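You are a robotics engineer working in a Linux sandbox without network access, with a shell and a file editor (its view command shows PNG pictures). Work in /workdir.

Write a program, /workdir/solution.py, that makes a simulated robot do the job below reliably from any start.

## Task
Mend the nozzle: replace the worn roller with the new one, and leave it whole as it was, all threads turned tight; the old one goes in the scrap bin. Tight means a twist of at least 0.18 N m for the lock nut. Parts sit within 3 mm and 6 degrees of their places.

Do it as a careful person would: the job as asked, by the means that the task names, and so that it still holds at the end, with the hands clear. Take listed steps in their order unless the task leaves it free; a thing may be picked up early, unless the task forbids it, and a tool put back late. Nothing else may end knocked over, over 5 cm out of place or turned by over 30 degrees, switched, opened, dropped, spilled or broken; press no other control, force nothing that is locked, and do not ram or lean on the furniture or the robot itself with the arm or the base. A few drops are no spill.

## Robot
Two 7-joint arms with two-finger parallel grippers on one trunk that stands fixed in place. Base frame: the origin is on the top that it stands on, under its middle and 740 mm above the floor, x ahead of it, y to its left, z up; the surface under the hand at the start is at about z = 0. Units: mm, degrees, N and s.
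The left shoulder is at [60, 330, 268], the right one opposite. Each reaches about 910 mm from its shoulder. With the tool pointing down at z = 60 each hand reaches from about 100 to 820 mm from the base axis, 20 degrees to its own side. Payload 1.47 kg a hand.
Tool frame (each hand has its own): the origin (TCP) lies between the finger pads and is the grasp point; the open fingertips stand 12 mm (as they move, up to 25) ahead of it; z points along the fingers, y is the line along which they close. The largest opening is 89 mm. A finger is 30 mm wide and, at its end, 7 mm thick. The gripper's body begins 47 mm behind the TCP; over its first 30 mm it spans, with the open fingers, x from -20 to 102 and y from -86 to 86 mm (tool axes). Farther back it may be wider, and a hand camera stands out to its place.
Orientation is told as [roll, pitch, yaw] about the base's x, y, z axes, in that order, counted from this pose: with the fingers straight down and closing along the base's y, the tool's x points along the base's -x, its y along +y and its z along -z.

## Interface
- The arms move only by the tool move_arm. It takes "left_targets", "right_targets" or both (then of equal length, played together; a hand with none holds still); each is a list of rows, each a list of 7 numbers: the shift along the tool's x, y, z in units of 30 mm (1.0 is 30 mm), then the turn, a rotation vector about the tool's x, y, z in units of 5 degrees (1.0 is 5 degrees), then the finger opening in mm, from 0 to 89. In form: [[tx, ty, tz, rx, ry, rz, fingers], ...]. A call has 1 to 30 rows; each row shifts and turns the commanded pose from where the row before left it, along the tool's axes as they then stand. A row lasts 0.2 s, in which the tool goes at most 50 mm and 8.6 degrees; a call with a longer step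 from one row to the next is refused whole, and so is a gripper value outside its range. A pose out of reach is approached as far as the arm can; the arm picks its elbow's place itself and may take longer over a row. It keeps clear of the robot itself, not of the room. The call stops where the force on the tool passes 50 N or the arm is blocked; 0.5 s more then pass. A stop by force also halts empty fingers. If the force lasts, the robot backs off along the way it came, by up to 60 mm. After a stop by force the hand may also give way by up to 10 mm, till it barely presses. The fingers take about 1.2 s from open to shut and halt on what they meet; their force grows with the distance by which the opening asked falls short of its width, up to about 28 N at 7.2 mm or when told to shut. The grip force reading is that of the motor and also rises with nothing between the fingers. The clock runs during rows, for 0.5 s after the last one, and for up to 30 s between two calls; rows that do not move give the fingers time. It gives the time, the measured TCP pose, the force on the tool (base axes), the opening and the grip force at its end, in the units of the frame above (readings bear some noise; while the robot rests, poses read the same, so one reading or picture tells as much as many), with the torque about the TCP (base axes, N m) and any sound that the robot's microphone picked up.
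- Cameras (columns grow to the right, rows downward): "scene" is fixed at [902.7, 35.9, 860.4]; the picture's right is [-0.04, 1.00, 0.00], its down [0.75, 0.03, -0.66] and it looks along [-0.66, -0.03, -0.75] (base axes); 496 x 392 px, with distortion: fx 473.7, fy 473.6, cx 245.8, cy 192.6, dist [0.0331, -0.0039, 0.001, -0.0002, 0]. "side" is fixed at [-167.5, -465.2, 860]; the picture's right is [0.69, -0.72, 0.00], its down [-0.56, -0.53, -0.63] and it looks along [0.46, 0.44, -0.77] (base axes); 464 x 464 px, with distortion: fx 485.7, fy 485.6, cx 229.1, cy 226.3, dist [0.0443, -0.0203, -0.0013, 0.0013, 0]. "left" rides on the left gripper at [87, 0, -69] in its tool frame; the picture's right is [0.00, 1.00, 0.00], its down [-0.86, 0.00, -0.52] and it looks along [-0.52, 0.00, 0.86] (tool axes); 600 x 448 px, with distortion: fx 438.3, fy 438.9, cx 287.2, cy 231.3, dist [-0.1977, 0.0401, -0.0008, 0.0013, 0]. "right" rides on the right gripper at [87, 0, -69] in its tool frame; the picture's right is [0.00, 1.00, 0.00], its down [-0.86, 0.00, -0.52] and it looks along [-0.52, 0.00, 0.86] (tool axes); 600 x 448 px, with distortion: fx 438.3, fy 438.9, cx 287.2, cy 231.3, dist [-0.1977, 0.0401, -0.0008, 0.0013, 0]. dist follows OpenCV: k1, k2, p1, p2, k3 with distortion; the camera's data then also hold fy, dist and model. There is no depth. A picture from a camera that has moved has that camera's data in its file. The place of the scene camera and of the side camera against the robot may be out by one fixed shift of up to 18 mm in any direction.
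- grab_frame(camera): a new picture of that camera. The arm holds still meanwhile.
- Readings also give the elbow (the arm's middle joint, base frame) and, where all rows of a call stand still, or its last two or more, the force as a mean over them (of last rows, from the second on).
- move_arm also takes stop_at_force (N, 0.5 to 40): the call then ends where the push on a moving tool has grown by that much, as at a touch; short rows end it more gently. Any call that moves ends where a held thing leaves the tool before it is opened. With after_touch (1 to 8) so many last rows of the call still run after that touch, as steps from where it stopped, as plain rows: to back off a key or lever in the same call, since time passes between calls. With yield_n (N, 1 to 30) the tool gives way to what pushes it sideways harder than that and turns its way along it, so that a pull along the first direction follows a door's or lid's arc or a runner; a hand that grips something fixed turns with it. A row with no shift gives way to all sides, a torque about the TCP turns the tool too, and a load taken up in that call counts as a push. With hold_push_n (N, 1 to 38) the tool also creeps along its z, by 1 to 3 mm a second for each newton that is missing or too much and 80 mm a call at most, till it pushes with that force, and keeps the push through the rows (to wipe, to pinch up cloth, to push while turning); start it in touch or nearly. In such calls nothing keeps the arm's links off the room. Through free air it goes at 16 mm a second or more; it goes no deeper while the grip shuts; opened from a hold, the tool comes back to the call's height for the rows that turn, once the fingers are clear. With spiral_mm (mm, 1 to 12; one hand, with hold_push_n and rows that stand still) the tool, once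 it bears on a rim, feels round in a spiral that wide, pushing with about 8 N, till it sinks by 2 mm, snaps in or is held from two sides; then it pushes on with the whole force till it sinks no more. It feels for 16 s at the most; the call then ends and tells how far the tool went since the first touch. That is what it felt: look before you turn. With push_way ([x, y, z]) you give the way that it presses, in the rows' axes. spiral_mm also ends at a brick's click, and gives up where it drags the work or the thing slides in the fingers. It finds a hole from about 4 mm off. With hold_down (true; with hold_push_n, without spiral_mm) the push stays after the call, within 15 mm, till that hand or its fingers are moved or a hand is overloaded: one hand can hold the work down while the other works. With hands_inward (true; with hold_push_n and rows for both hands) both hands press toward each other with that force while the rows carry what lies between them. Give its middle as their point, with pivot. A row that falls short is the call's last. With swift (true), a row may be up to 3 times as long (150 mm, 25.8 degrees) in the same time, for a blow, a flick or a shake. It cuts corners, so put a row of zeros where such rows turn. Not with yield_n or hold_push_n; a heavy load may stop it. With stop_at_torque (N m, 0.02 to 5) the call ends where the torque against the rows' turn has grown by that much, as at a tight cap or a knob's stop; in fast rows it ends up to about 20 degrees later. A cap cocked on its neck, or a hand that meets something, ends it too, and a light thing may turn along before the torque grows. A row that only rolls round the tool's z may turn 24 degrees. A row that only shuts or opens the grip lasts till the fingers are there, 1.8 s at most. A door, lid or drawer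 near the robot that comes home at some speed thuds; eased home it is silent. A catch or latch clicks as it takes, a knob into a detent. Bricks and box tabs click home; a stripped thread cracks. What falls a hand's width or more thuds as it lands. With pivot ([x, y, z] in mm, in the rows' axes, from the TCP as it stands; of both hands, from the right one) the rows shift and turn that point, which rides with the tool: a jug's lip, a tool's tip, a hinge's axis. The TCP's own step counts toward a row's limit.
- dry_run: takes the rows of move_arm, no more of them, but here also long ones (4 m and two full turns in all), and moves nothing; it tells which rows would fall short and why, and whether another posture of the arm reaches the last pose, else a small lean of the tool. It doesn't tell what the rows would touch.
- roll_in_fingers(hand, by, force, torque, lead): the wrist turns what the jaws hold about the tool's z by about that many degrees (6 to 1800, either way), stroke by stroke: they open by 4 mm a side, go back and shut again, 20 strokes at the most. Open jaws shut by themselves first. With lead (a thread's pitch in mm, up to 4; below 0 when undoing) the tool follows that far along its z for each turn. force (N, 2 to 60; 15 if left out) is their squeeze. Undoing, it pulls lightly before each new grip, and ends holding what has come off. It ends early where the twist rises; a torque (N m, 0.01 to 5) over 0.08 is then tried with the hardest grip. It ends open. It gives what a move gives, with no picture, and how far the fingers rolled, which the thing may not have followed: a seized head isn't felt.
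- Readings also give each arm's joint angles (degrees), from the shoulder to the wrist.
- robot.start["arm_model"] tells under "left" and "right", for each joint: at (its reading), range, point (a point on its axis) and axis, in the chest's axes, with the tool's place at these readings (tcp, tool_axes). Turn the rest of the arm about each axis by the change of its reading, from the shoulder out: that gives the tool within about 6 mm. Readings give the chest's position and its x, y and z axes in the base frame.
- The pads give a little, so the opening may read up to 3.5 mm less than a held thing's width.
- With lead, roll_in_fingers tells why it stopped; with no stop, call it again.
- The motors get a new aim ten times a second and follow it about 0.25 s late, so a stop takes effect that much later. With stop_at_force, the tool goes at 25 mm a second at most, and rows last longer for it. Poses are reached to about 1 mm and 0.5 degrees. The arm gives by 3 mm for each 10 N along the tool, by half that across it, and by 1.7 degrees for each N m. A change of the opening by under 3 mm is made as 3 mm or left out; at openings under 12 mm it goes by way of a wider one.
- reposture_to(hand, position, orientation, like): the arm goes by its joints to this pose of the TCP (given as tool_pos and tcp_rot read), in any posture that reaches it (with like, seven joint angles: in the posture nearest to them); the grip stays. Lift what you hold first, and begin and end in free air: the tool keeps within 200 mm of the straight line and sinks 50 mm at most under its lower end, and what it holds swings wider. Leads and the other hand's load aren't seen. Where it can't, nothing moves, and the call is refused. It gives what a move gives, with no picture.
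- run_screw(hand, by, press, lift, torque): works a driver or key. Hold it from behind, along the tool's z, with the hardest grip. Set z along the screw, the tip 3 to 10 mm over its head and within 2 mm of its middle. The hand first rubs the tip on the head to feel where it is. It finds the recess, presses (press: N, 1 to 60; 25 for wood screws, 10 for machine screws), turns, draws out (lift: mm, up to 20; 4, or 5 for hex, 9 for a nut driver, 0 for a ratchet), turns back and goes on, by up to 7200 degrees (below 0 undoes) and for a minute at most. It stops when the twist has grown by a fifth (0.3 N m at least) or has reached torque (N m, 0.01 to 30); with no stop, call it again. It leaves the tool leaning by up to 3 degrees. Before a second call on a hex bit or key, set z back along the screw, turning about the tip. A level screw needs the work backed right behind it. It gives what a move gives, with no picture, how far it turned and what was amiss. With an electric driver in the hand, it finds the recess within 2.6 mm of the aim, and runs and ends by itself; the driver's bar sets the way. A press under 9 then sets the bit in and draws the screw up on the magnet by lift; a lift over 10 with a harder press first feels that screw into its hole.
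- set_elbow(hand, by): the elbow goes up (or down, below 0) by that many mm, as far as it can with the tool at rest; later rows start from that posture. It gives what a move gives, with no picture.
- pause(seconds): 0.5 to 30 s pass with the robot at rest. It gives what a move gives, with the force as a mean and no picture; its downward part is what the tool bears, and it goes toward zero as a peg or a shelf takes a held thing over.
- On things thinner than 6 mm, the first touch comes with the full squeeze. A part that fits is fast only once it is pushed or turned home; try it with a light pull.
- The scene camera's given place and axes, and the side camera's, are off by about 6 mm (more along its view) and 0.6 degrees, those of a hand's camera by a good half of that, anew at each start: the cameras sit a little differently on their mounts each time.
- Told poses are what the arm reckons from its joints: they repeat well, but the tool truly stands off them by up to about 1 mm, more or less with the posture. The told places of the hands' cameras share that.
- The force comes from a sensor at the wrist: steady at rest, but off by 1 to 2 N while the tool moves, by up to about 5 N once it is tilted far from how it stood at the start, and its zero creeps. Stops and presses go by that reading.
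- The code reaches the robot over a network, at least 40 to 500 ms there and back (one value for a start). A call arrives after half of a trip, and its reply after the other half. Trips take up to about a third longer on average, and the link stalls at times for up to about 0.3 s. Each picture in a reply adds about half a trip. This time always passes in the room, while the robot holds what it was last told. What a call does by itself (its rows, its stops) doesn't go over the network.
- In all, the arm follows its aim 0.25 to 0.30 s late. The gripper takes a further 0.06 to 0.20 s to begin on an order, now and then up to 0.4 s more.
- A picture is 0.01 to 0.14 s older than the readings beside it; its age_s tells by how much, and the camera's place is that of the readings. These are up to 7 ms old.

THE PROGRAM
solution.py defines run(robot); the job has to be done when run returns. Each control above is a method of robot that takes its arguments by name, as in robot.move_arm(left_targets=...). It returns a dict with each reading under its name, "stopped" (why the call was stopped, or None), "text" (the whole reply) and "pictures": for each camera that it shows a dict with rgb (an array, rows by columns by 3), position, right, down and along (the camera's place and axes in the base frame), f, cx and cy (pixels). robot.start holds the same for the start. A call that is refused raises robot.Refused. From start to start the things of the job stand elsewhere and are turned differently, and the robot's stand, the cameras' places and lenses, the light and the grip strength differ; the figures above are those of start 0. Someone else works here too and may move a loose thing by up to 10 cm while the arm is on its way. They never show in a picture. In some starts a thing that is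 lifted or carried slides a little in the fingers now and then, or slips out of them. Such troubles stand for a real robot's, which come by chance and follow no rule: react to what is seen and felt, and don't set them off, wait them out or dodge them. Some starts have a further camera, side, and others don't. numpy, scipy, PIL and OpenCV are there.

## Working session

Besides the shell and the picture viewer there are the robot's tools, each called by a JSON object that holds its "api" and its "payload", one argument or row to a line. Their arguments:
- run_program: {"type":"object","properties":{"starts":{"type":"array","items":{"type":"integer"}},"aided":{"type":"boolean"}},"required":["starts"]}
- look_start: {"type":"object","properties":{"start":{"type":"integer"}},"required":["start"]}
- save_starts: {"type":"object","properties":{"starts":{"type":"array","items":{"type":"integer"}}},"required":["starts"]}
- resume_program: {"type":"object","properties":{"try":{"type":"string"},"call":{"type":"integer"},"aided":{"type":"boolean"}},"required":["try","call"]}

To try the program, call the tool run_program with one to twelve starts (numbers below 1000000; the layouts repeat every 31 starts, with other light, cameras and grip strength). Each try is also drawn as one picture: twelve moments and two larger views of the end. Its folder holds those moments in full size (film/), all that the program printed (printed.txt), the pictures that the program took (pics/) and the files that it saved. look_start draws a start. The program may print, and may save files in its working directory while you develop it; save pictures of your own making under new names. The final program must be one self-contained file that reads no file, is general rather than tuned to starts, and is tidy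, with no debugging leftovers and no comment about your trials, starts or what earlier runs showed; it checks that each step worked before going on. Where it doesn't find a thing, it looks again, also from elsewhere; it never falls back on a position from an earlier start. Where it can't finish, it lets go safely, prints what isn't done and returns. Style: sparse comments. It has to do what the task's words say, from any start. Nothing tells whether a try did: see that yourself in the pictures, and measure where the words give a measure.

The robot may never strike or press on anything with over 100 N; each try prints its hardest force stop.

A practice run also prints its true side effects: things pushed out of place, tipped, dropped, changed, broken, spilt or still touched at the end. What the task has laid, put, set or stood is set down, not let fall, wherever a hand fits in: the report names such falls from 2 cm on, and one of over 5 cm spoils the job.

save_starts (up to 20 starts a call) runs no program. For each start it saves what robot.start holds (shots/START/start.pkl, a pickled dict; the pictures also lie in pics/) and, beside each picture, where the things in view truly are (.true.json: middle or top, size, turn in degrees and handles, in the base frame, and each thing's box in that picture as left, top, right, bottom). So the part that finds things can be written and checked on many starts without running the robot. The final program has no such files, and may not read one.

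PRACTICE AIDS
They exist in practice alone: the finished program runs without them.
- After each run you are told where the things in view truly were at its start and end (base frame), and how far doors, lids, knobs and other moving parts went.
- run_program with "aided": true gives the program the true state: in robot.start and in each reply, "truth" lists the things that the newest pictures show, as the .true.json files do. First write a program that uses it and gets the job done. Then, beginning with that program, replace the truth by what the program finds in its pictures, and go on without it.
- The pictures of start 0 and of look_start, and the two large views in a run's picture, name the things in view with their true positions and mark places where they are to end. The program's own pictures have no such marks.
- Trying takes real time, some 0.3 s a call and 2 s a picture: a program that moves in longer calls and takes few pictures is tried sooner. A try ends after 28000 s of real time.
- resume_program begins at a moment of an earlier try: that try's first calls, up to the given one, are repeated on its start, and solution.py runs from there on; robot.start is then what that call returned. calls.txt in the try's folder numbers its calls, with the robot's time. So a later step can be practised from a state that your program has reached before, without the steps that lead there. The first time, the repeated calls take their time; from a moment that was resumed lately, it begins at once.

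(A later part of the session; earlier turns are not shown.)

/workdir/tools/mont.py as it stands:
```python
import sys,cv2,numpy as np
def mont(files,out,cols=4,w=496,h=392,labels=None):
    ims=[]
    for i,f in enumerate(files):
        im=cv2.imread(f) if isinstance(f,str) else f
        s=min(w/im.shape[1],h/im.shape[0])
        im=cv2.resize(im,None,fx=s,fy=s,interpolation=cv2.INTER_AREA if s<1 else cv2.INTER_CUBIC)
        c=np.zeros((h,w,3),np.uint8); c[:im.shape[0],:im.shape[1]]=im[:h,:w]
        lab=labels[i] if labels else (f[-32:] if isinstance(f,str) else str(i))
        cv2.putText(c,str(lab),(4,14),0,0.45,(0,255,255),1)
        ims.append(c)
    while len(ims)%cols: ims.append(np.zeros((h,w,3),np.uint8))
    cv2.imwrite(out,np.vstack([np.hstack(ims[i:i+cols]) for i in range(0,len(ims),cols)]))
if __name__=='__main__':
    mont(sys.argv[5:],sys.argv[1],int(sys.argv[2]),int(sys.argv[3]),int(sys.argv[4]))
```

View /workdir/view/m1.png

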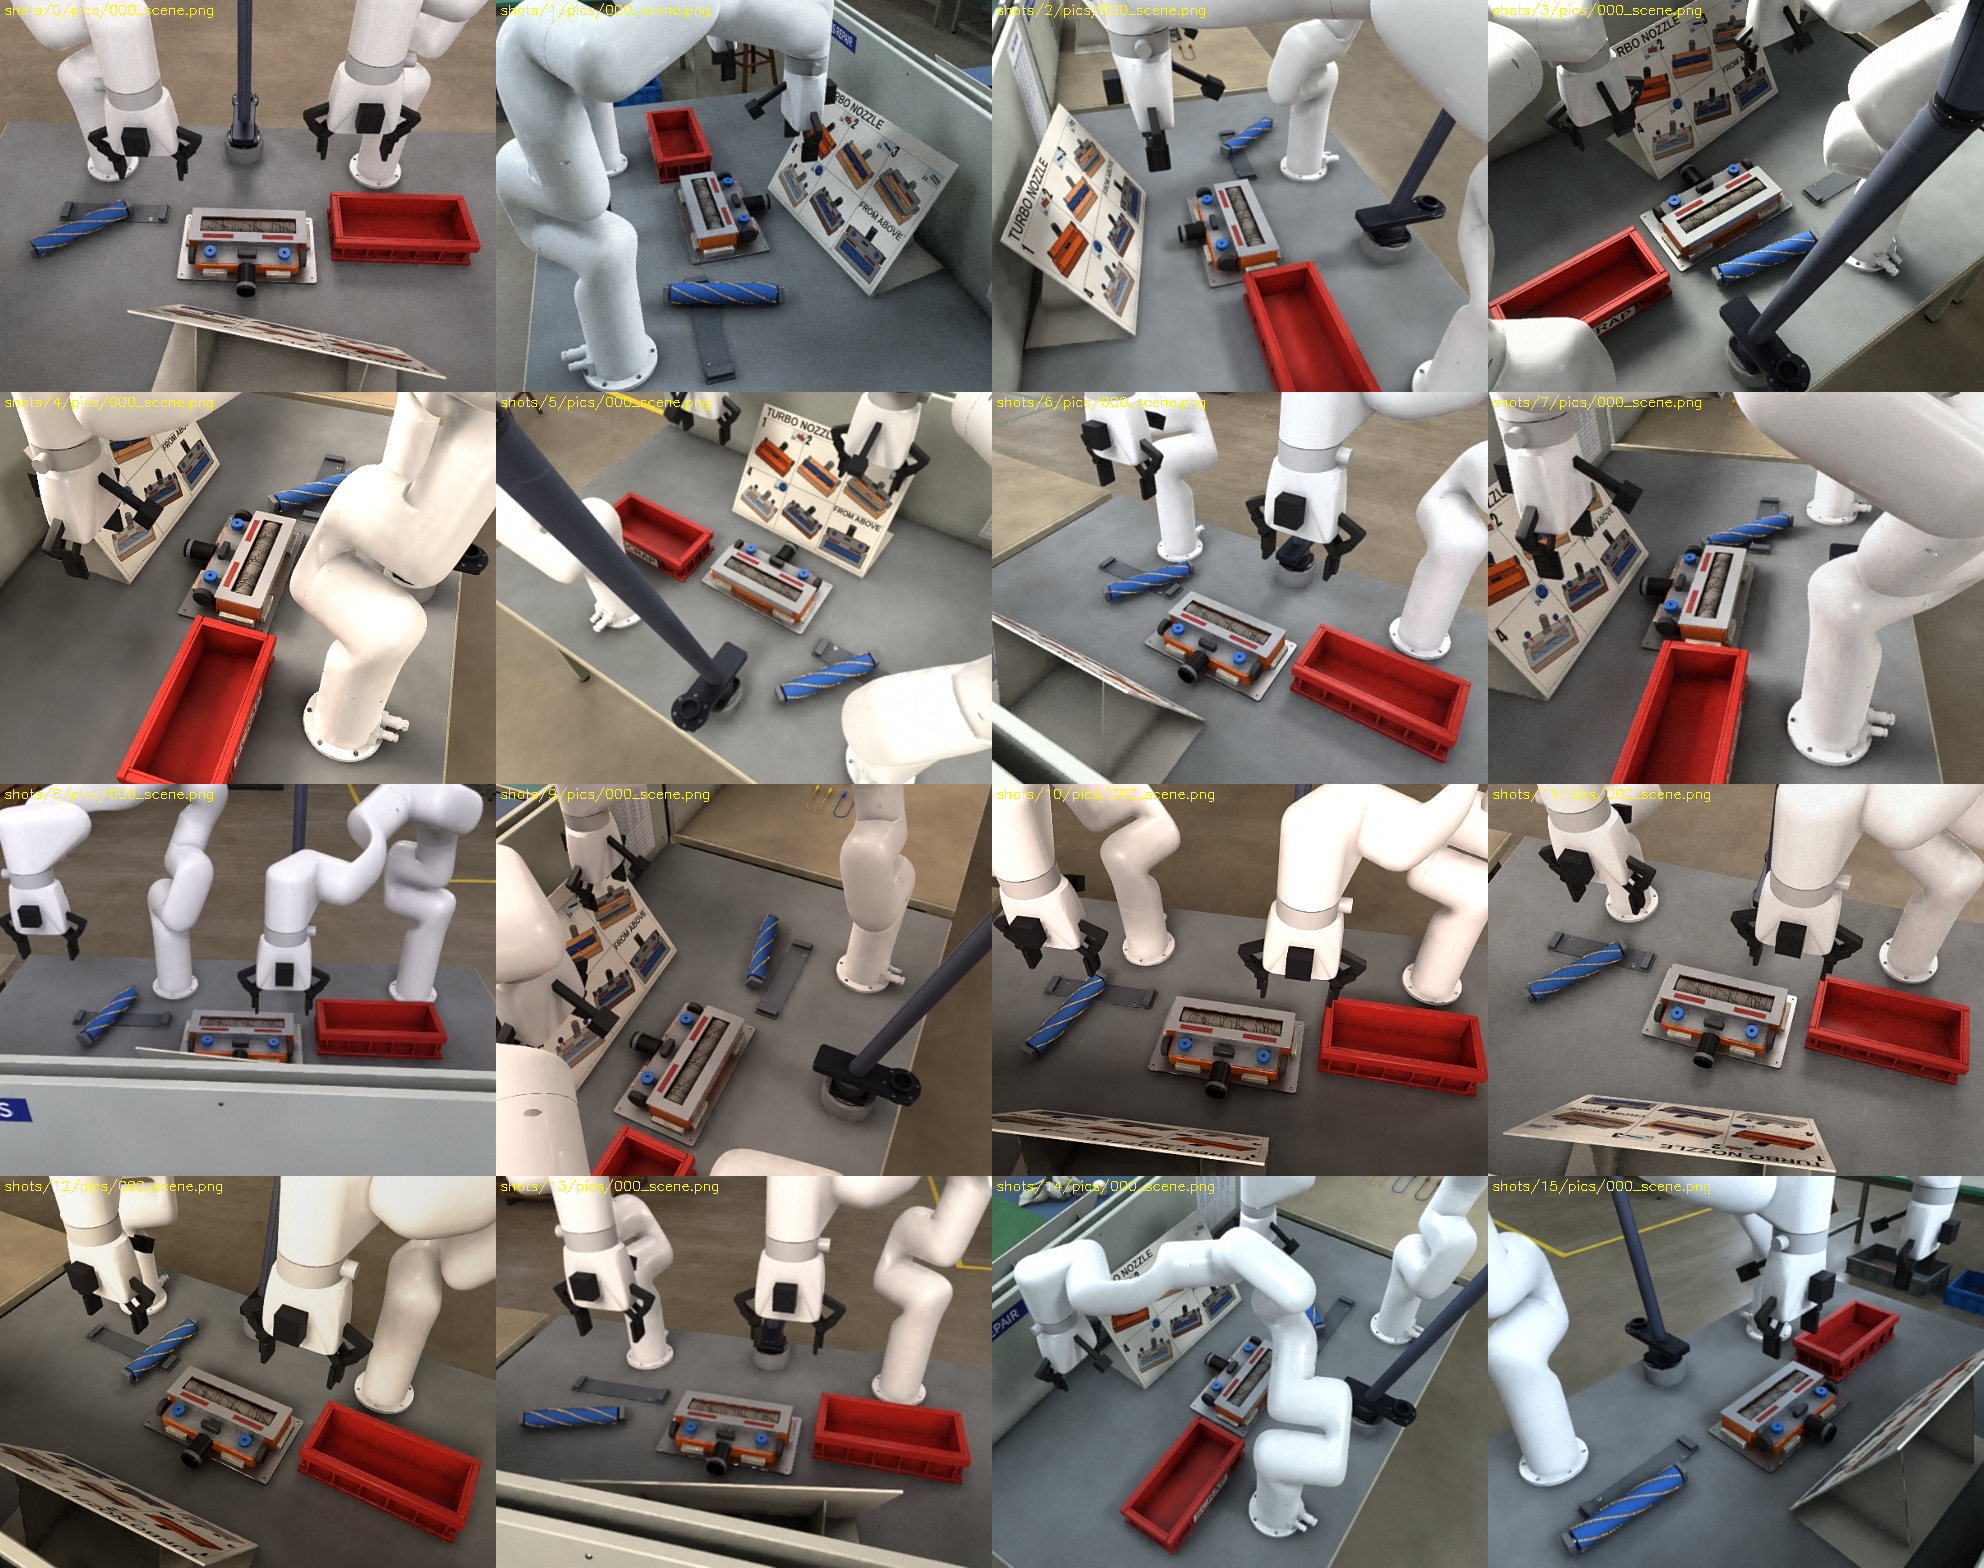

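View /workdir/view/m2.png

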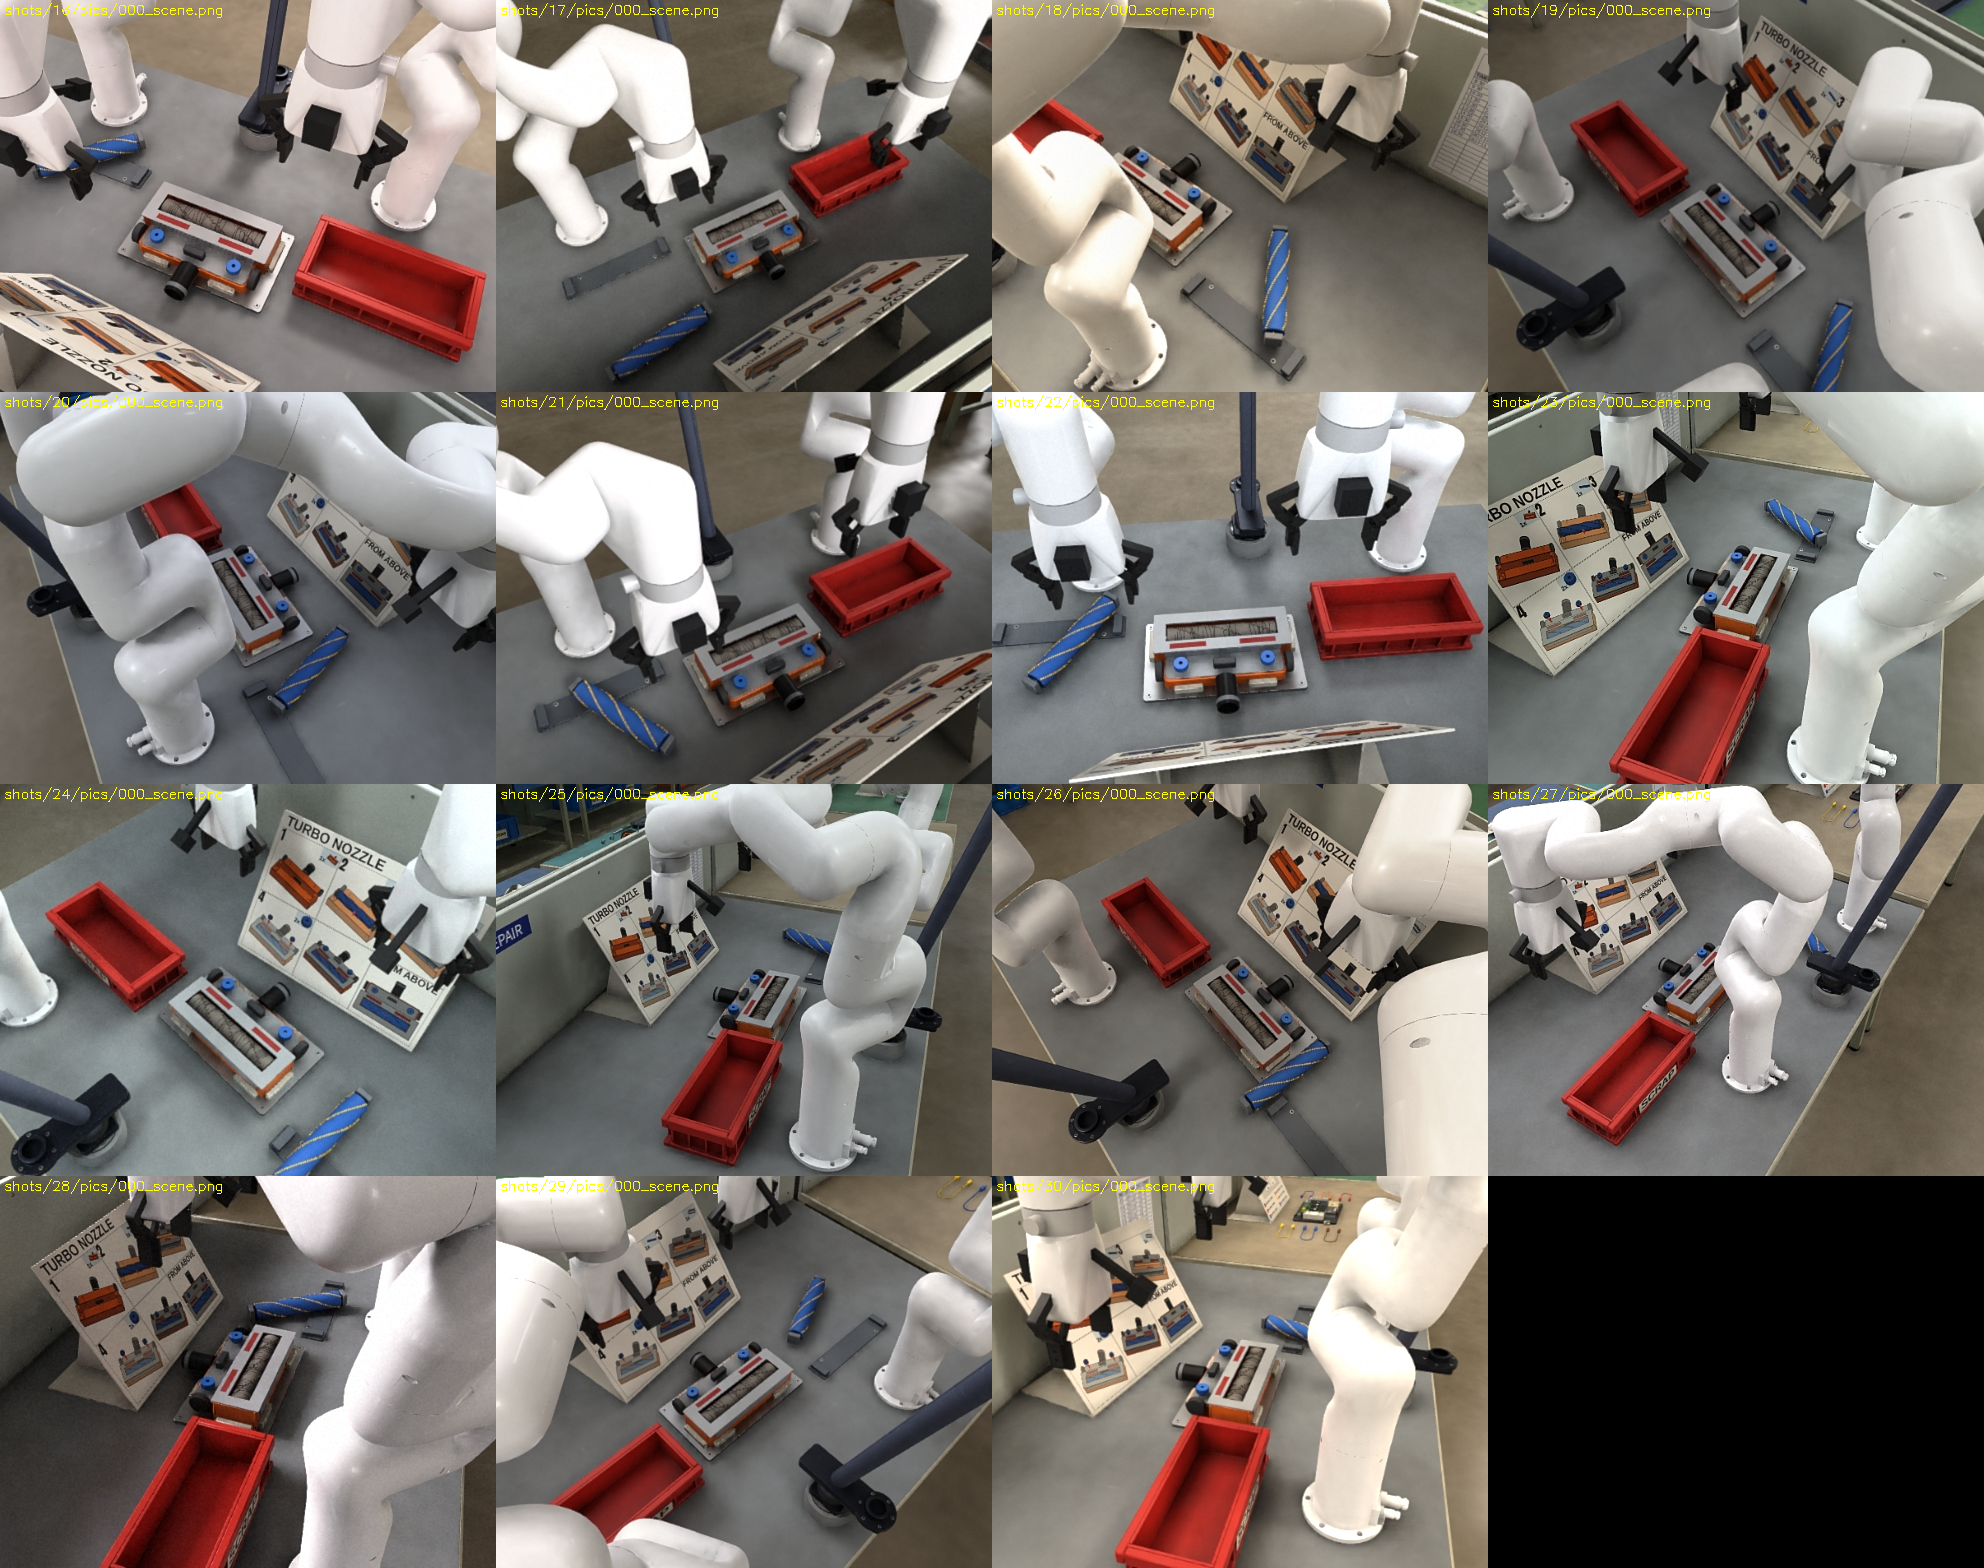

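```bash
cd /workdir; cat > tools/summ.py <<'E'
import json,pickle,numpy as np
for s in range(31):
    T={}
    for c in ['scene','side','left','right']:
        try: d=json.load(open(f'shots/{s}/pics/000_{c}.true.json'))
        except: continue
        for t in d['things']:
            if 'top' not in t: T[t['name']]=t
    st=pickle.load(open(f'shots/{s}/start.pkl','rb'))
    n=T['new roller']
    print(s,len(st['pictures']),'new',n['centre'],n['yaw'],n['tilt'],'noz',T['turbo nozzle']['centre'][:2],T['turbo nozzle']['yaw'],'bin',T['scrap bin']['centre'][:2],'leaf',T['leaflet']['centre'][:2],T['leaflet']['yaw'],set(T)-{'new roller','turbo nozzle','scrap bin','leaflet','lock nut','worn roller','sole plate'})
E
python3 tools/summ.py
```

```text
0 4 new [277.0, -348.0, 23.0] 124.0 3 noz [339.0, 20.0] -90.0 bin [265.0, 345.0] leaf [581.0, 81.0] -100.0 set()
1 4 new [264.0, -239.0, 23.0] 167.0 60 noz [339.0, 20.0] -90.0 bin [265.0, 345.0] leaf [594.0, -78.0] -78.0 set()
2 4 new [171.0, -498.0, 23.0] -141.0 2 noz [339.0, -130.0] -90.0 bin [265.0, 195.0] leaf [613.0, -134.0] -98.0 set()
3 4 new [146.0, -141.0, 20.0] -101.0 0 noz [338.0, -130.0] -90.0 bin [265.0, 195.0] leaf [592.0, -260.0] -79.0 set()
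4 4 new [231.0, -198.0, 24.0] 45.0 0 noz [339.0, 70.0] -90.0 bin [265.0, 395.0] leaf [589.0, -41.0] -94.0 set()
5 4 new [154.0, -172.0, 23.0] -36.0 2 noz [339.0, 70.0] -90.0 bin [265.0, 395.0] leaf [567.0, 79.0] -93.0 set()
6 4 new [232.0, -291.0, 24.0] -30.0 0 noz [338.0, -30.0] -90.0 bin [265.0, 295.0] leaf [578.0, -156.0] -89.0 set()
7 4 new [252.0, -168.0, 24.0] 38.0 3 noz [339.0, 70.0] -90.0 bin [265.0, 395.0] leaf [578.0, 130.0] -96.0 set()
8 4 new [226.0, -470.0, 24.0] 162.0 150 noz [339.0, -130.0] -90.0 bin [265.0, 195.0] leaf [603.0, -71.0] -97.0 set()
9 4 new [297.0, -286.0, 21.0] 102.0 154 noz [339.0, 70.0] -90.0 bin [265.0, 395.0] leaf [581.0, 3.0] -89.0 set()
10 4 new [301.0, -427.0, 22.0] -18.0 2 noz [338.0, -80.0] -90.0 bin [265.0, 245.0] leaf [593.0, -176.0] -87.0 set()
11 4 new [292.0, -359.0, 22.0] -41.0 2 noz [338.0, -30.0] -90.0 bin [265.0, 295.0] leaf [600.0, 0.0] -81.0 set()
12 4 new [203.0, -161.0, 24.0] -8.0 0 noz [339.0, 70.0] -90.0 bin [265.0, 395.0] leaf [608.0, 52.0] -87.0 set()
13 4 new [350.0, -388.0, 21.0] -72.0 60 noz [338.0, -30.0] -90.0 bin [265.0, 295.0] leaf [594.0, 54.0] -79.0 set()
14 4 new [312.0, -261.0, 22.0] -39.0 2 noz [339.0, 70.0] -90.0 bin [265.0, 395.0] leaf [604.0, 14.0] -95.0 set()
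15 4 new [266.0, -304.0, 20.0] 85.0 2 noz [339.0, 70.0] -90.0 bin [265.0, 395.0] leaf [571.0, 87.0] -92.0 set()
16 4 new [225.0, -295.0, 24.0] -43.0 0 noz [339.0, 20.0] -90.0 bin [265.0, 345.0] leaf [585.0, -2.0] -93.0 set()
17 4 new [437.0, -265.0, 20.0] 97.0 0 noz [339.0, 20.0] -90.0 bin [265.0, 345.0] leaf [605.0, 22.0] -86.0 set()
18 4 new [316.0, -445.0, 22.0] -146.0 1 noz [339.0, -130.0] -90.0 bin [265.0, 195.0] leaf [609.0, -150.0] -100.0 set()
19 4 new [292.0, -336.0, 23.0] 31.0 2 noz [338.0, -30.0] -90.0 bin [265.0, 295.0] leaf [574.0, 60.0] -92.0 set()
20 4 new [339.0, -344.0, 22.0] 21.0 1 noz [338.0, -130.0] -90.0 bin [265.0, 195.0] leaf [600.0, -107.0] -85.0 set()
21 4 new [295.0, -324.0, 23.0] -150.0 2 noz [338.0, -30.0] -90.0 bin [265.0, 295.0] leaf [580.0, 48.0] -85.0 set()
22 4 new [260.0, -354.0, 23.0] 146.0 2 noz [338.0, -80.0] -90.0 bin [265.0, 245.0] leaf [569.0, -52.0] -87.0 set()
23 4 new [284.0, -301.0, 23.0] 142.0 2 noz [339.0, 20.0] -90.0 bin [265.0, 345.0] leaf [606.0, 123.0] -100.0 set()
24 4 new [258.0, -277.0, 24.0] 180.0 2 noz [338.0, -30.0] -90.0 bin [265.0, 295.0] leaf [581.0, -65.0] -83.0 set()
25 4 new [267.0, -411.0, 23.0] -24.0 2 noz [338.0, -30.0] -90.0 bin [265.0, 295.0] leaf [633.0, -86.0] -91.0 set()
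26 4 new [278.0, -144.0, 20.0] 177.0 27 noz [339.0, 20.0] -90.0 bin [265.0, 345.0] leaf [579.0, 69.0] -89.0 set()
27 4 new [159.0, -163.0, 23.0] -33.0 2 noz [339.0, 170.0] -90.0 bin [265.0, 495.0] leaf [620.0, 129.0] -89.0 set()
28 4 new [276.0, -304.0, 23.0] 34.0 2 noz [338.0, -30.0] -90.0 bin [265.0, 295.0] leaf [558.0, -100.0] -91.0 set()
29 4 new [366.0, -347.0, 20.0] 114.0 0 noz [338.0, -30.0] -90.0 bin [265.0, 295.0] leaf [584.0, -39.0] -81.0 set()
30 4 new [200.0, -184.0, 24.0] 164.0 0 noz [339.0, 70.0] -90.0 bin [265.0, 395.0] leaf [599.0, 7.0] -101.0 set()
```

```bash
cd /workdir; cat > tools/base.py <<'E'
import numpy as np, cv2, pickle
from scipy.spatial.transform import Rotation as Rot
R0=np.diag([-1.,1.,-1.])
def ori(yaw=0,pitch=0,roll=0):
    return Rot.from_euler('xyz',[roll,pitch,yaw],degrees=True).as_matrix()@R0
class Arm:
    def __init__(s,robot,name):
        s.r=robot;s.n=name;s.last=robot.start
        s.p,s.R=s.meas();s.g=s.last[name+'_grip_width']
        if s.last[name+'_grasp_force']>5: s.g=0
    def meas(s):
        a=s.last[s.n+'_tcp_rot']
        return np.array(s.last[s.n+'_tool_pos'],float),ori(a[2],a[1],a[0])
    def rows(s,p,R,g,step=40,turn=8):
        rv=Rot.from_matrix(s.R.T@R).as_rotvec()
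        n=max(1,int(np.ceil(max(np.linalg.norm(p-s.p)/step,np.degrees(np.linalg.norm(rv))/turn))))
        out=[];Rc=s.R
        for i in range(n):
            out.append([*(Rc.T@(p-s.p)/n/30),*(np.degrees(rv)/n/5),g])
            Rc=Rc@Rot.from_rotvec(rv/n).as_matrix()
        return [[float(v) for v in r] for r in out]
    def go(s,p=None,R=None,g=None,step=40,turn=8,hold=0,**kw):
        p=s.p if p is None else np.array(p,float);R=s.R if R is None else R;g=s.g if g is None else g
        rows=s.rows(p,R,g,step,turn)+[[0,0,0,0,0,0,g]]*hold
        for i in range(0,len(rows),30):
            s.last=s.r.move_arm(**{s.n+'_targets':rows[i:i+30]},**kw)
            if s.last['stopped']: break
        s.g=g
        if s.last['stopped']:
            s.p,s.R=s.meas()
        else: s.p,s.R=p,R
        s.show('go')
        return s.last
    def sync(s,r):
        s.last=r;s.p,s.R=s.meas();s.show('sync')
    def show(s,t):
        L=s.last;n=s.n
        print(t,n,'t',L['t'],'cmd',np.round(s.p,1),'pos',L[n+'_tool_pos'],L[n+'_tcp_rot'],'F',L[n+'_ft_force'],'T',L[n+'_torque'],'w',L[n+'_grip_width'],L[n+'_grasp_force'],'j7',L[n+'_joint angles'][6],'stop',L['stopped'],'pics',list(L.get('pictures') or []))
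    def look(s,target,dist,yaw=0,pitch=0,name=None):
        R=ori(yaw,pitch)
        al=R@np.array([-.517,0,.856])
        cam=np.array(target,float)-al*dist
        s.go(cam-R@np.array([87,0,-69.]),R)
        return s.snap(name)
    def snap(s,name):
        r=s.r.grab_frame(camera=s.n)
        pic=r['pictures'][s.n]
        if name:
            pic=dict(pic);pic['tcp']=r[s.n+'_tool_pos'];pic['rot']=r[s.n+'_tcp_rot'];pic['truth']=r.get('truth')
            pickle.dump(pic,open(name+'.pkl','wb'));cv2.imwrite(name+'.png',pic['rgb'][...,::-1])
        return pic
E
cat tools/base.py > solution.py; cat >> solution.py <<'E'
def run(robot):
    L=Arm(robot,'left');Rr=Arm(robot,'right')
    r=Rr.go([330,-330,300]);print(r['text']);print(r.keys())
    L.look([570,81,140],330,yaw=-10,pitch=-20,name='leaf0')
    L.look([570,170,170],230,yaw=-10,pitch=-20,name='leaf1')
    L.look([560,0,170],230,yaw=-10,pitch=-20,name='leaf2')
    L.look([520,170,80],230,yaw=-10,pitch=-10,name='leaf3')
    L.look([520,0,80],230,yaw=-10,pitch=-10,name='leaf4')
    L.go([330,20,250],ori())
    L.look([320,20,45],300,pitch=0,name='noz0')
    L.look([320,20,45],260,pitch=31,name='noz1')
    L.look([352,96,50],170,pitch=0,name='noz2')
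    L.look([352,20,50],170,pitch=0,name='noz3')
    L.look([290,96,50],180,pitch=0,name='noz4')
    L.look([290,-56,50],180,pitch=0,name='noz5')
    L.look([320,100,40],200,yaw=-90,pitch=0,name='noz6')
    L.go([330,250,300],ori())
    Rr.look([277,-348,23],260,yaw=0,pitch=10,name='new0')
    Rr.look([277,-348,23],260,yaw=34,pitch=10,name='new1')
    Rr.look([277-56,-348+83,23],170,yaw=34,pitch=0,name='new2')
    Rr.look([277+56,-348-83,23],170,yaw=34,pitch=0,name='new3')
E
```

```text
(no output)
```

{"api": "run_program", "payload": {
  "starts": [0],
  "aided": true
}}

```text
start 0: the program crashed; ended at 4 s after 3 calls; force stops 0; side effects: none; picture: runs/003_start0/film.png
truly, at the start (base frame, mm): new roller middle [277.0, -348.0, 23.0], turned 124.0 degrees; sole plate middle [306.0, 20.0, 45.0], turned -90.0 degrees; lock nut middle [352.0, 96.0, 46.0], turned -90.0 degrees; lock nut middle [352.0, -56.0, 46.0], turned -90.0 degrees; worn roller middle [284.0, 20.0, 36.0], turned -90.0 degrees; scrap bin top [265.0, 345.0, 8.0], turned -90.0 degrees; turbo nozzle middle [339.0, 20.0, 31.0], turned -90.0 degrees; scrap bin middle [265.0, 345.0, 35.0], turned -90.0 degrees; leaflet middle [581.0, 81.0, 133.0], turned -100.0 degrees
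truly, at the end (base frame, mm): new roller middle [277.0, -348.0, 23.0], turned 124.0 degrees; sole plate middle [306.0, 20.0, 45.0], turned -90.0 degrees; lock nut middle [352.0, 96.0, 46.0], turned -90.0 degrees; lock nut middle [352.0, -56.0, 46.0], turned -90.0 degrees; worn roller middle [284.0, 20.0, 36.0], turned -90.0 degrees; scrap bin top [265.0, 345.0, 8.0], turned -90.0 degrees; leaflet middle [581.0, 81.0, 133.0], turned -100.0 degrees; turbo nozzle middle [339.0, 20.0, 31.0], turned -90.0 degrees; scrap bin middle [265.0, 345.0, 35.0], turned -90.0 degrees
go right t 2.5 cmd [ 330. -330.  300.] pos [330.7, -329.6, 300.5] [0.0, 0.0, 0.0] F [0.4, 0.1, -0.2] T [-0.01, 0.06, 0.01] w 88.7 0.0 j7 -156.0 stop None pics []
t: 2.5
left_tool_pos: [342.6, 189.3, 338.0]
left_tcp_rot: [0.0, 0.0, -0.1]
left_ft_force: [0.0, 0.0, 0.0]
left_torque: [0.0, -0.01, 0.0]
left_grip_width: 88.7
left_grasp_force: 0.0
left_joint angles: [52.4, -33.9, -18.6, 127.7, -10.3, 85.0, -142.4]
left_elbow: [-1.0, 437.1, 539.2]
right_tool_pos: [330.7, -329.6, 300.5]
right_tcp_rot: [0.0, 0.0, 0.0]
right_ft_force: [0.4, 0.1, -0.2]
right_torque: [-0.01, 0.06, 0.01]
right_grip_width: 88.7
right_grasp_force: 0.0
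right_joint angles: [41.9, -49.2, -27.9, 139.1, -20.8, 86.7, -156.0]
right_elbow: [-65.9, -475.9, 495.0]
right joints allow a turn about the tool's z of: [360.0, -90.0]
chest position: [0.1, -0.2, 267.8]
chest axes: [[1.0, 0.0, 0.0], [0.0, 1.0, 0.0], [0.0, 0.0, 1.0]]
dict_keys(['stopped', 'text', 't', 'left_tool_pos', 'left_tcp_rot', 'left_ft_force', 'left_torque', 'left_grip_width', 'left_grasp_force', 'left_joint angles', 'left_elbow', 'right_tool_pos', 'right_tcp_rot', 'right_ft_force', 'right_torque', 'right_grip_width', 'right_grasp_force', 'right_joint angles', 'right_elbow', "right joints allow a turn about the tool's z of", 'chest position', 'chest axes', 'truth', 'pictures'])
go left t 3.7 cmd [420.7 107.3 312. ] pos [420.1, 107.0, 312.0] [0.2, -19.8, -10.3] F [-0.4, 0.0, -0.3] T [0.0, -0.05, 0.0] w 88.7 0.0 j7 -142.5 stop None pics []
Traceback (most recent call last):
  File "solution.py", line 55, in run
    L.look([570,81,140],330,yaw=-10,pitch=-20,name='leaf0')
    ~~~~~~^^^^^^^^^^^^^^^^^^^^^^^^^^^^^^^^^^^^^^^^^^^^^^^^^
  File "solution.py", line 44, in look
    return s.snap(name)
           ~~~~~~^^^^^^
  File "solution.py", line 49, in snap
    pic=dict(pic);pic['tcp']=r[s.n+'_tool_pos'];pic['rot']=r[s.n+'_tcp_rot'];pic['truth']=r.get('truth')
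                             ~^^^^^^^^^^^^^^^^^
KeyError: 'left_tool_pos'
```

```bash
cd /workdir; sed -i "s/pic\['tcp'\]=r\[s.n+'_tool_pos'\];pic\['rot'\]=r\[s.n+'_tcp_rot'\]/pic['tcp']=s.last[s.n+'_tool_pos'];pic['rot']=s.last[s.n+'_tcp_rot']/" solution.py tools/base.py; sed -i "s/        pic=r\['pictures'\]\[s.n\]/        pic=r['pictures'][s.n]/" solution.py; sed -i "s/r=Rr.go(\[330,-330,300\]);print.*/Rr.go([330,-330,300]);r=robot.grab_frame(camera='scene');print(r.keys(),r['text'])/" solution.py; ls -R runs
```

```text
runs:
003_start0

runs/003_start0:
calls.txt
film
film.png
pics
printed.txt
solution.py

runs/003_start0/film:
00_0s.png
01_0s.png
02_0s.png
03_0s.png
04_0s.png
05_0s.png
06_4s.png
07_4s.png
08_4s.png
09_4s.png
10_4s.png
11_4s.png

runs/003_start0/pics:
000_left.json
000_left.png
000_right.json
000_right.png
000_scene.json
000_scene.png
000_side.json
000_side.png
003_left.json
003_left.png
```

{"api": "run_program", "payload": {
  "starts": [0],
  "aided": true
}}

```text
start 0: the program ran to its end; ended at 42 s after 36 calls; force stops 0; side effects: none; picture: runs/004_start0/film.png
truly, at the start (base frame, mm): new roller middle [277.0, -348.0, 23.0], turned 124.0 degrees; sole plate middle [306.0, 20.0, 45.0], turned -90.0 degrees; lock nut middle [352.0, 96.0, 46.0], turned -90.0 degrees; lock nut middle [352.0, -56.0, 46.0], turned -90.0 degrees; worn roller middle [284.0, 20.0, 36.0], turned -90.0 degrees; scrap bin top [265.0, 345.0, 8.0], turned -90.0 degrees; turbo nozzle middle [339.0, 20.0, 31.0], turned -90.0 degrees; scrap bin middle [265.0, 345.0, 35.0], turned -90.0 degrees; leaflet middle [581.0, 81.0, 133.0], turned -100.0 degrees
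truly, at the end (base frame, mm): new roller middle [277.0, -348.0, 23.0], turned 124.0 degrees; sole plate middle [306.0, 20.0, 45.0], turned -90.0 degrees; lock nut middle [352.0, 96.0, 46.0], turned -90.0 degrees; lock nut middle [352.0, -56.0, 46.0], turned -90.0 degrees; worn roller middle [284.0, 20.0, 36.0], turned -90.0 degrees; scrap bin top [265.0, 345.0, 8.0], turned -90.0 degrees; scrap bin middle [265.0, 345.0, 35.0], turned -90.0 degrees; turbo nozzle middle [339.0, 20.0, 31.0], turned -90.0 degrees; leaflet middle [581.0, 81.0, 133.0], turned -100.0 degrees
.1, 0.01] w 88.7 0.1 j7 -142.2 stop None pics []
go left t 9.5 cmd [467.2 179.3 200.4] pos [466.5, 179.4, 200.4] [-0.2, -10.0, -10.0] F [-0.6, 0.0, 0.1] T [0.01, -0.07, 0.01] w 88.7 0.2 j7 -160.1 stop None pics []
go left t 11.4 cmd [467.2   9.3 200.4] pos [467.2, 9.0, 200.3] [0.1, -9.9, -10.0] F [-0.4, -0.1, -0.6] T [0.01, -0.07, 0.01] w 88.7 0.0 j7 -147.7 stop None pics []
go left t 13.1 cmd [330.  20. 250.] pos [329.6, 20.4, 250.3] [0.0, -0.2, -0.1] F [-0.5, 0.1, 0.2] T [-0.01, -0.06, 0.0] w 88.7 0.1 j7 -128.5 stop None pics []
go left t 14.1 cmd [251.9  20.  232.8] pos [251.5, 20.6, 232.9] [0.1, -0.1, -0.1] F [-0.4, 0.2, 0.0] T [-0.03, -0.05, 0.0] w 88.7 0.1 j7 -118.4 stop None pics []
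go left t 15.8 cmd [358.4  20.  201. ] pos [359.2, 20.1, 201.7] [-0.1, 31.1, -0.3] F [0.2, 0.0, 0.0] T [0.01, 0.02, -0.01] w 88.7 0.0 j7 -153.2 stop None pics []
go left t 17.5 cmd [351.1  96.  126.5] pos [350.7, 96.9, 126.9] [0.1, -0.1, 0.2] F [-0.4, 0.6, -0.5] T [-0.08, -0.06, -0.01] w 88.7 0.1 j7 -136.5 stop None pics []
go left t 19.6 cmd [351.1  20.  126.5] pos [351.2, 20.7, 126.7] [0.1, -0.2, 0.1] F [0.0, -0.1, 0.0] T [0.01, 0.0, 0.0] w 88.7 0.0 j7 -132.8 stop None pics []
go left t 21.9 cmd [283.9  96.  135.1] pos [284.4, 95.3, 135.9] [0.1, -0.1, 0.2] F [-0.3, -0.2, 0.0] T [0.01, -0.05, 0.0] w 88.7 0.0 j7 -125.8 stop None pics []
go left t 24.3 cmd [283.9 -56.  135.1] pos [284.8, -55.0, 135.6] [0.0, -0.1, 0.0] F [-0.3, 0.0, -0.3] T [0.0, -0.05, 0.0] w 88.7 0.1 j7 -120.8 stop None pics []
go left t 28.4 cmd [320.  116.4 142.2] pos [320.0, 116.7, 143.5] [-0.1, 0.0, -89.9] F [-0.5, 0.0, 0.2] T [0.0, -0.08, 0.0] w 88.7 0.0 j7 -175.1 stop None pics []
go left t 32.5 cmd [330. 250. 300.] pos [330.0, 249.3, 300.0] [-0.1, -0.1, -0.3] F [-0.3, -0.1, 0.0] T [0.02, -0.05, -0.01] w 88.7 0.0 j7 -110.5 stop None pics []
go right t 34.0 cmd [ 257.  -348.   182.5] pos [257.3, -347.3, 182.5] [0.0, 9.9, 0.1] F [-1.0, 0.2, -0.3] T [-0.03, -0.13, 0.01] w 88.7 0.1 j7 -157.2 stop None pics []
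go right t 35.9 cmd [ 260.4 -359.2  182.5] pos [260.7, -359.0, 182.6] [-0.1, 10.0, 33.9] F [0.1, 0.0, -0.2] T [0.01, 0.04, 0.0] w 88.7 0.0 j7 -175.2 stop None pics []
go right t 39.0 cmd [ 220.3 -265.5   99.5] pos [220.9, -266.0, 100.0] [0.1, -0.1, 34.0] F [0.2, 0.2, -0.3] T [-0.03, 0.04, 0.0] w 88.7 0.2 j7 -145.9 stop None pics []
go right t 41.9 cmd [ 332.3 -431.5   99.5] pos [332.5, -431.4, 99.4] [0.1, -0.1, 34.0] F [0.0, 0.1, -0.1] T [-0.01, -0.01, 0.01] w 88.7 0.0 j7 -175.3 stop None pics []
```

```bash
cd /workdir; ls . runs/004_start0 runs/004_start0/pics; head -5 runs/004_start0/printed.txt | cut -c1-400; head -5 runs/004_start0/calls.txt | cut -c1-300
```

```text
.:
pics
runs
shots
solution.py
start0
tools
view

runs/004_start0:
calls.txt
film
film.png
leaf0.pkl
leaf0.png
leaf1.pkl
leaf1.png
leaf2.pkl
leaf2.png
leaf3.pkl
leaf3.png
leaf4.pkl
leaf4.png
new0.pkl
new0.png
new1.pkl
new1.png
new2.pkl
new2.png
new3.pkl
new3.png
noz0.pkl
noz0.png
noz1.pkl
noz1.png
noz2.pkl
noz2.png
noz3.pkl
noz3.png
noz4.pkl
noz4.png
noz5.pkl
noz5.png
noz6.pkl
noz6.png
pics
printed.txt
solution.py

runs/004_start0/pics:
000_left.json
000_left.png
000_right.json
000_right.png
000_scene.json
000_scene.png
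000_side.json
000_side.png
002_scene.json
002_scene.png
004_left.json
004_left.png
006_left.json
006_left.png
008_left.json
008_left.png
011_left.json
011_left.png
013_left.json
013_left.png
017_left.json
017_left.png
019_left.json
019_left.png
021_left.json
021_left.png
024_left.json
024_left.png
026_left.json
026_left.png
028_left.json
028_left.png
031_left.json
031_left.png
035_right.json
035_right.png
037_right.json
037_right.png
039_right.json
039_right.png
042_right.json
042_right.png
go right t 2.5 cmd [ 330. -330.  300.] pos [330.5, -329.2, 299.8] [0.0, 0.0, 0.0] F [0.1, 0.2, -0.3] T [-0.03, 0.02, 0.01] w 88.7 0.0 j7 -156.0 stop None pics []
dict_keys(['stopped', 'text', 'taken', 'truth', 'pictures']) taken
go left t 4.0 cmd [420.7 107.3 312. ] pos [420.0, 107.1, 312.1] [0.2, -19.5, -10.1] F [-0.1, 0.2, -0.1] T [-0.02, -0.03, -0.01] w 88.7 0.0 j7 -142.5 stop None pics []
go left t 5.5 cmd [497.4 182.8 279.3] pos [497.8, 182.8, 278.8] [0.1, -19.8, -10.1] F [0.0, -0.1, -0.1] T [0.0, 0.0, 0.01] w 88.7 0.0 j7 -157.2 stop None pics []
go left t 7.6 cmd [487.4  12.8 279.3] pos [487.2, 12.2, 279.5] [0.2, -19.9, -10.1] F [-0.6, 0.0, -0.2] T [-0.02, -0.1, 0.01] w 88.7 0.1 j7 -142.2 stop None pics []
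1 2.5 s move_arm
2 2.6 s grab_frame
3 4.0 s move_arm
4 4.1 s grab_frame
5 5.5 s move_arm
```

```bash
cd /workdir; D=runs/004_start0; python3 tools/mont.py view/m1.png 2 900 672 $D/leaf{1,2,3,4}.png; python3 tools/mont.py view/m2.png 2 900 672 $D/noz{0,1,2,3,4,6}.png;  python3 tools/mont.py view/m3.png 2 900 672 $D/new{0,1,2,3}.png
```

```text
(no output)
```

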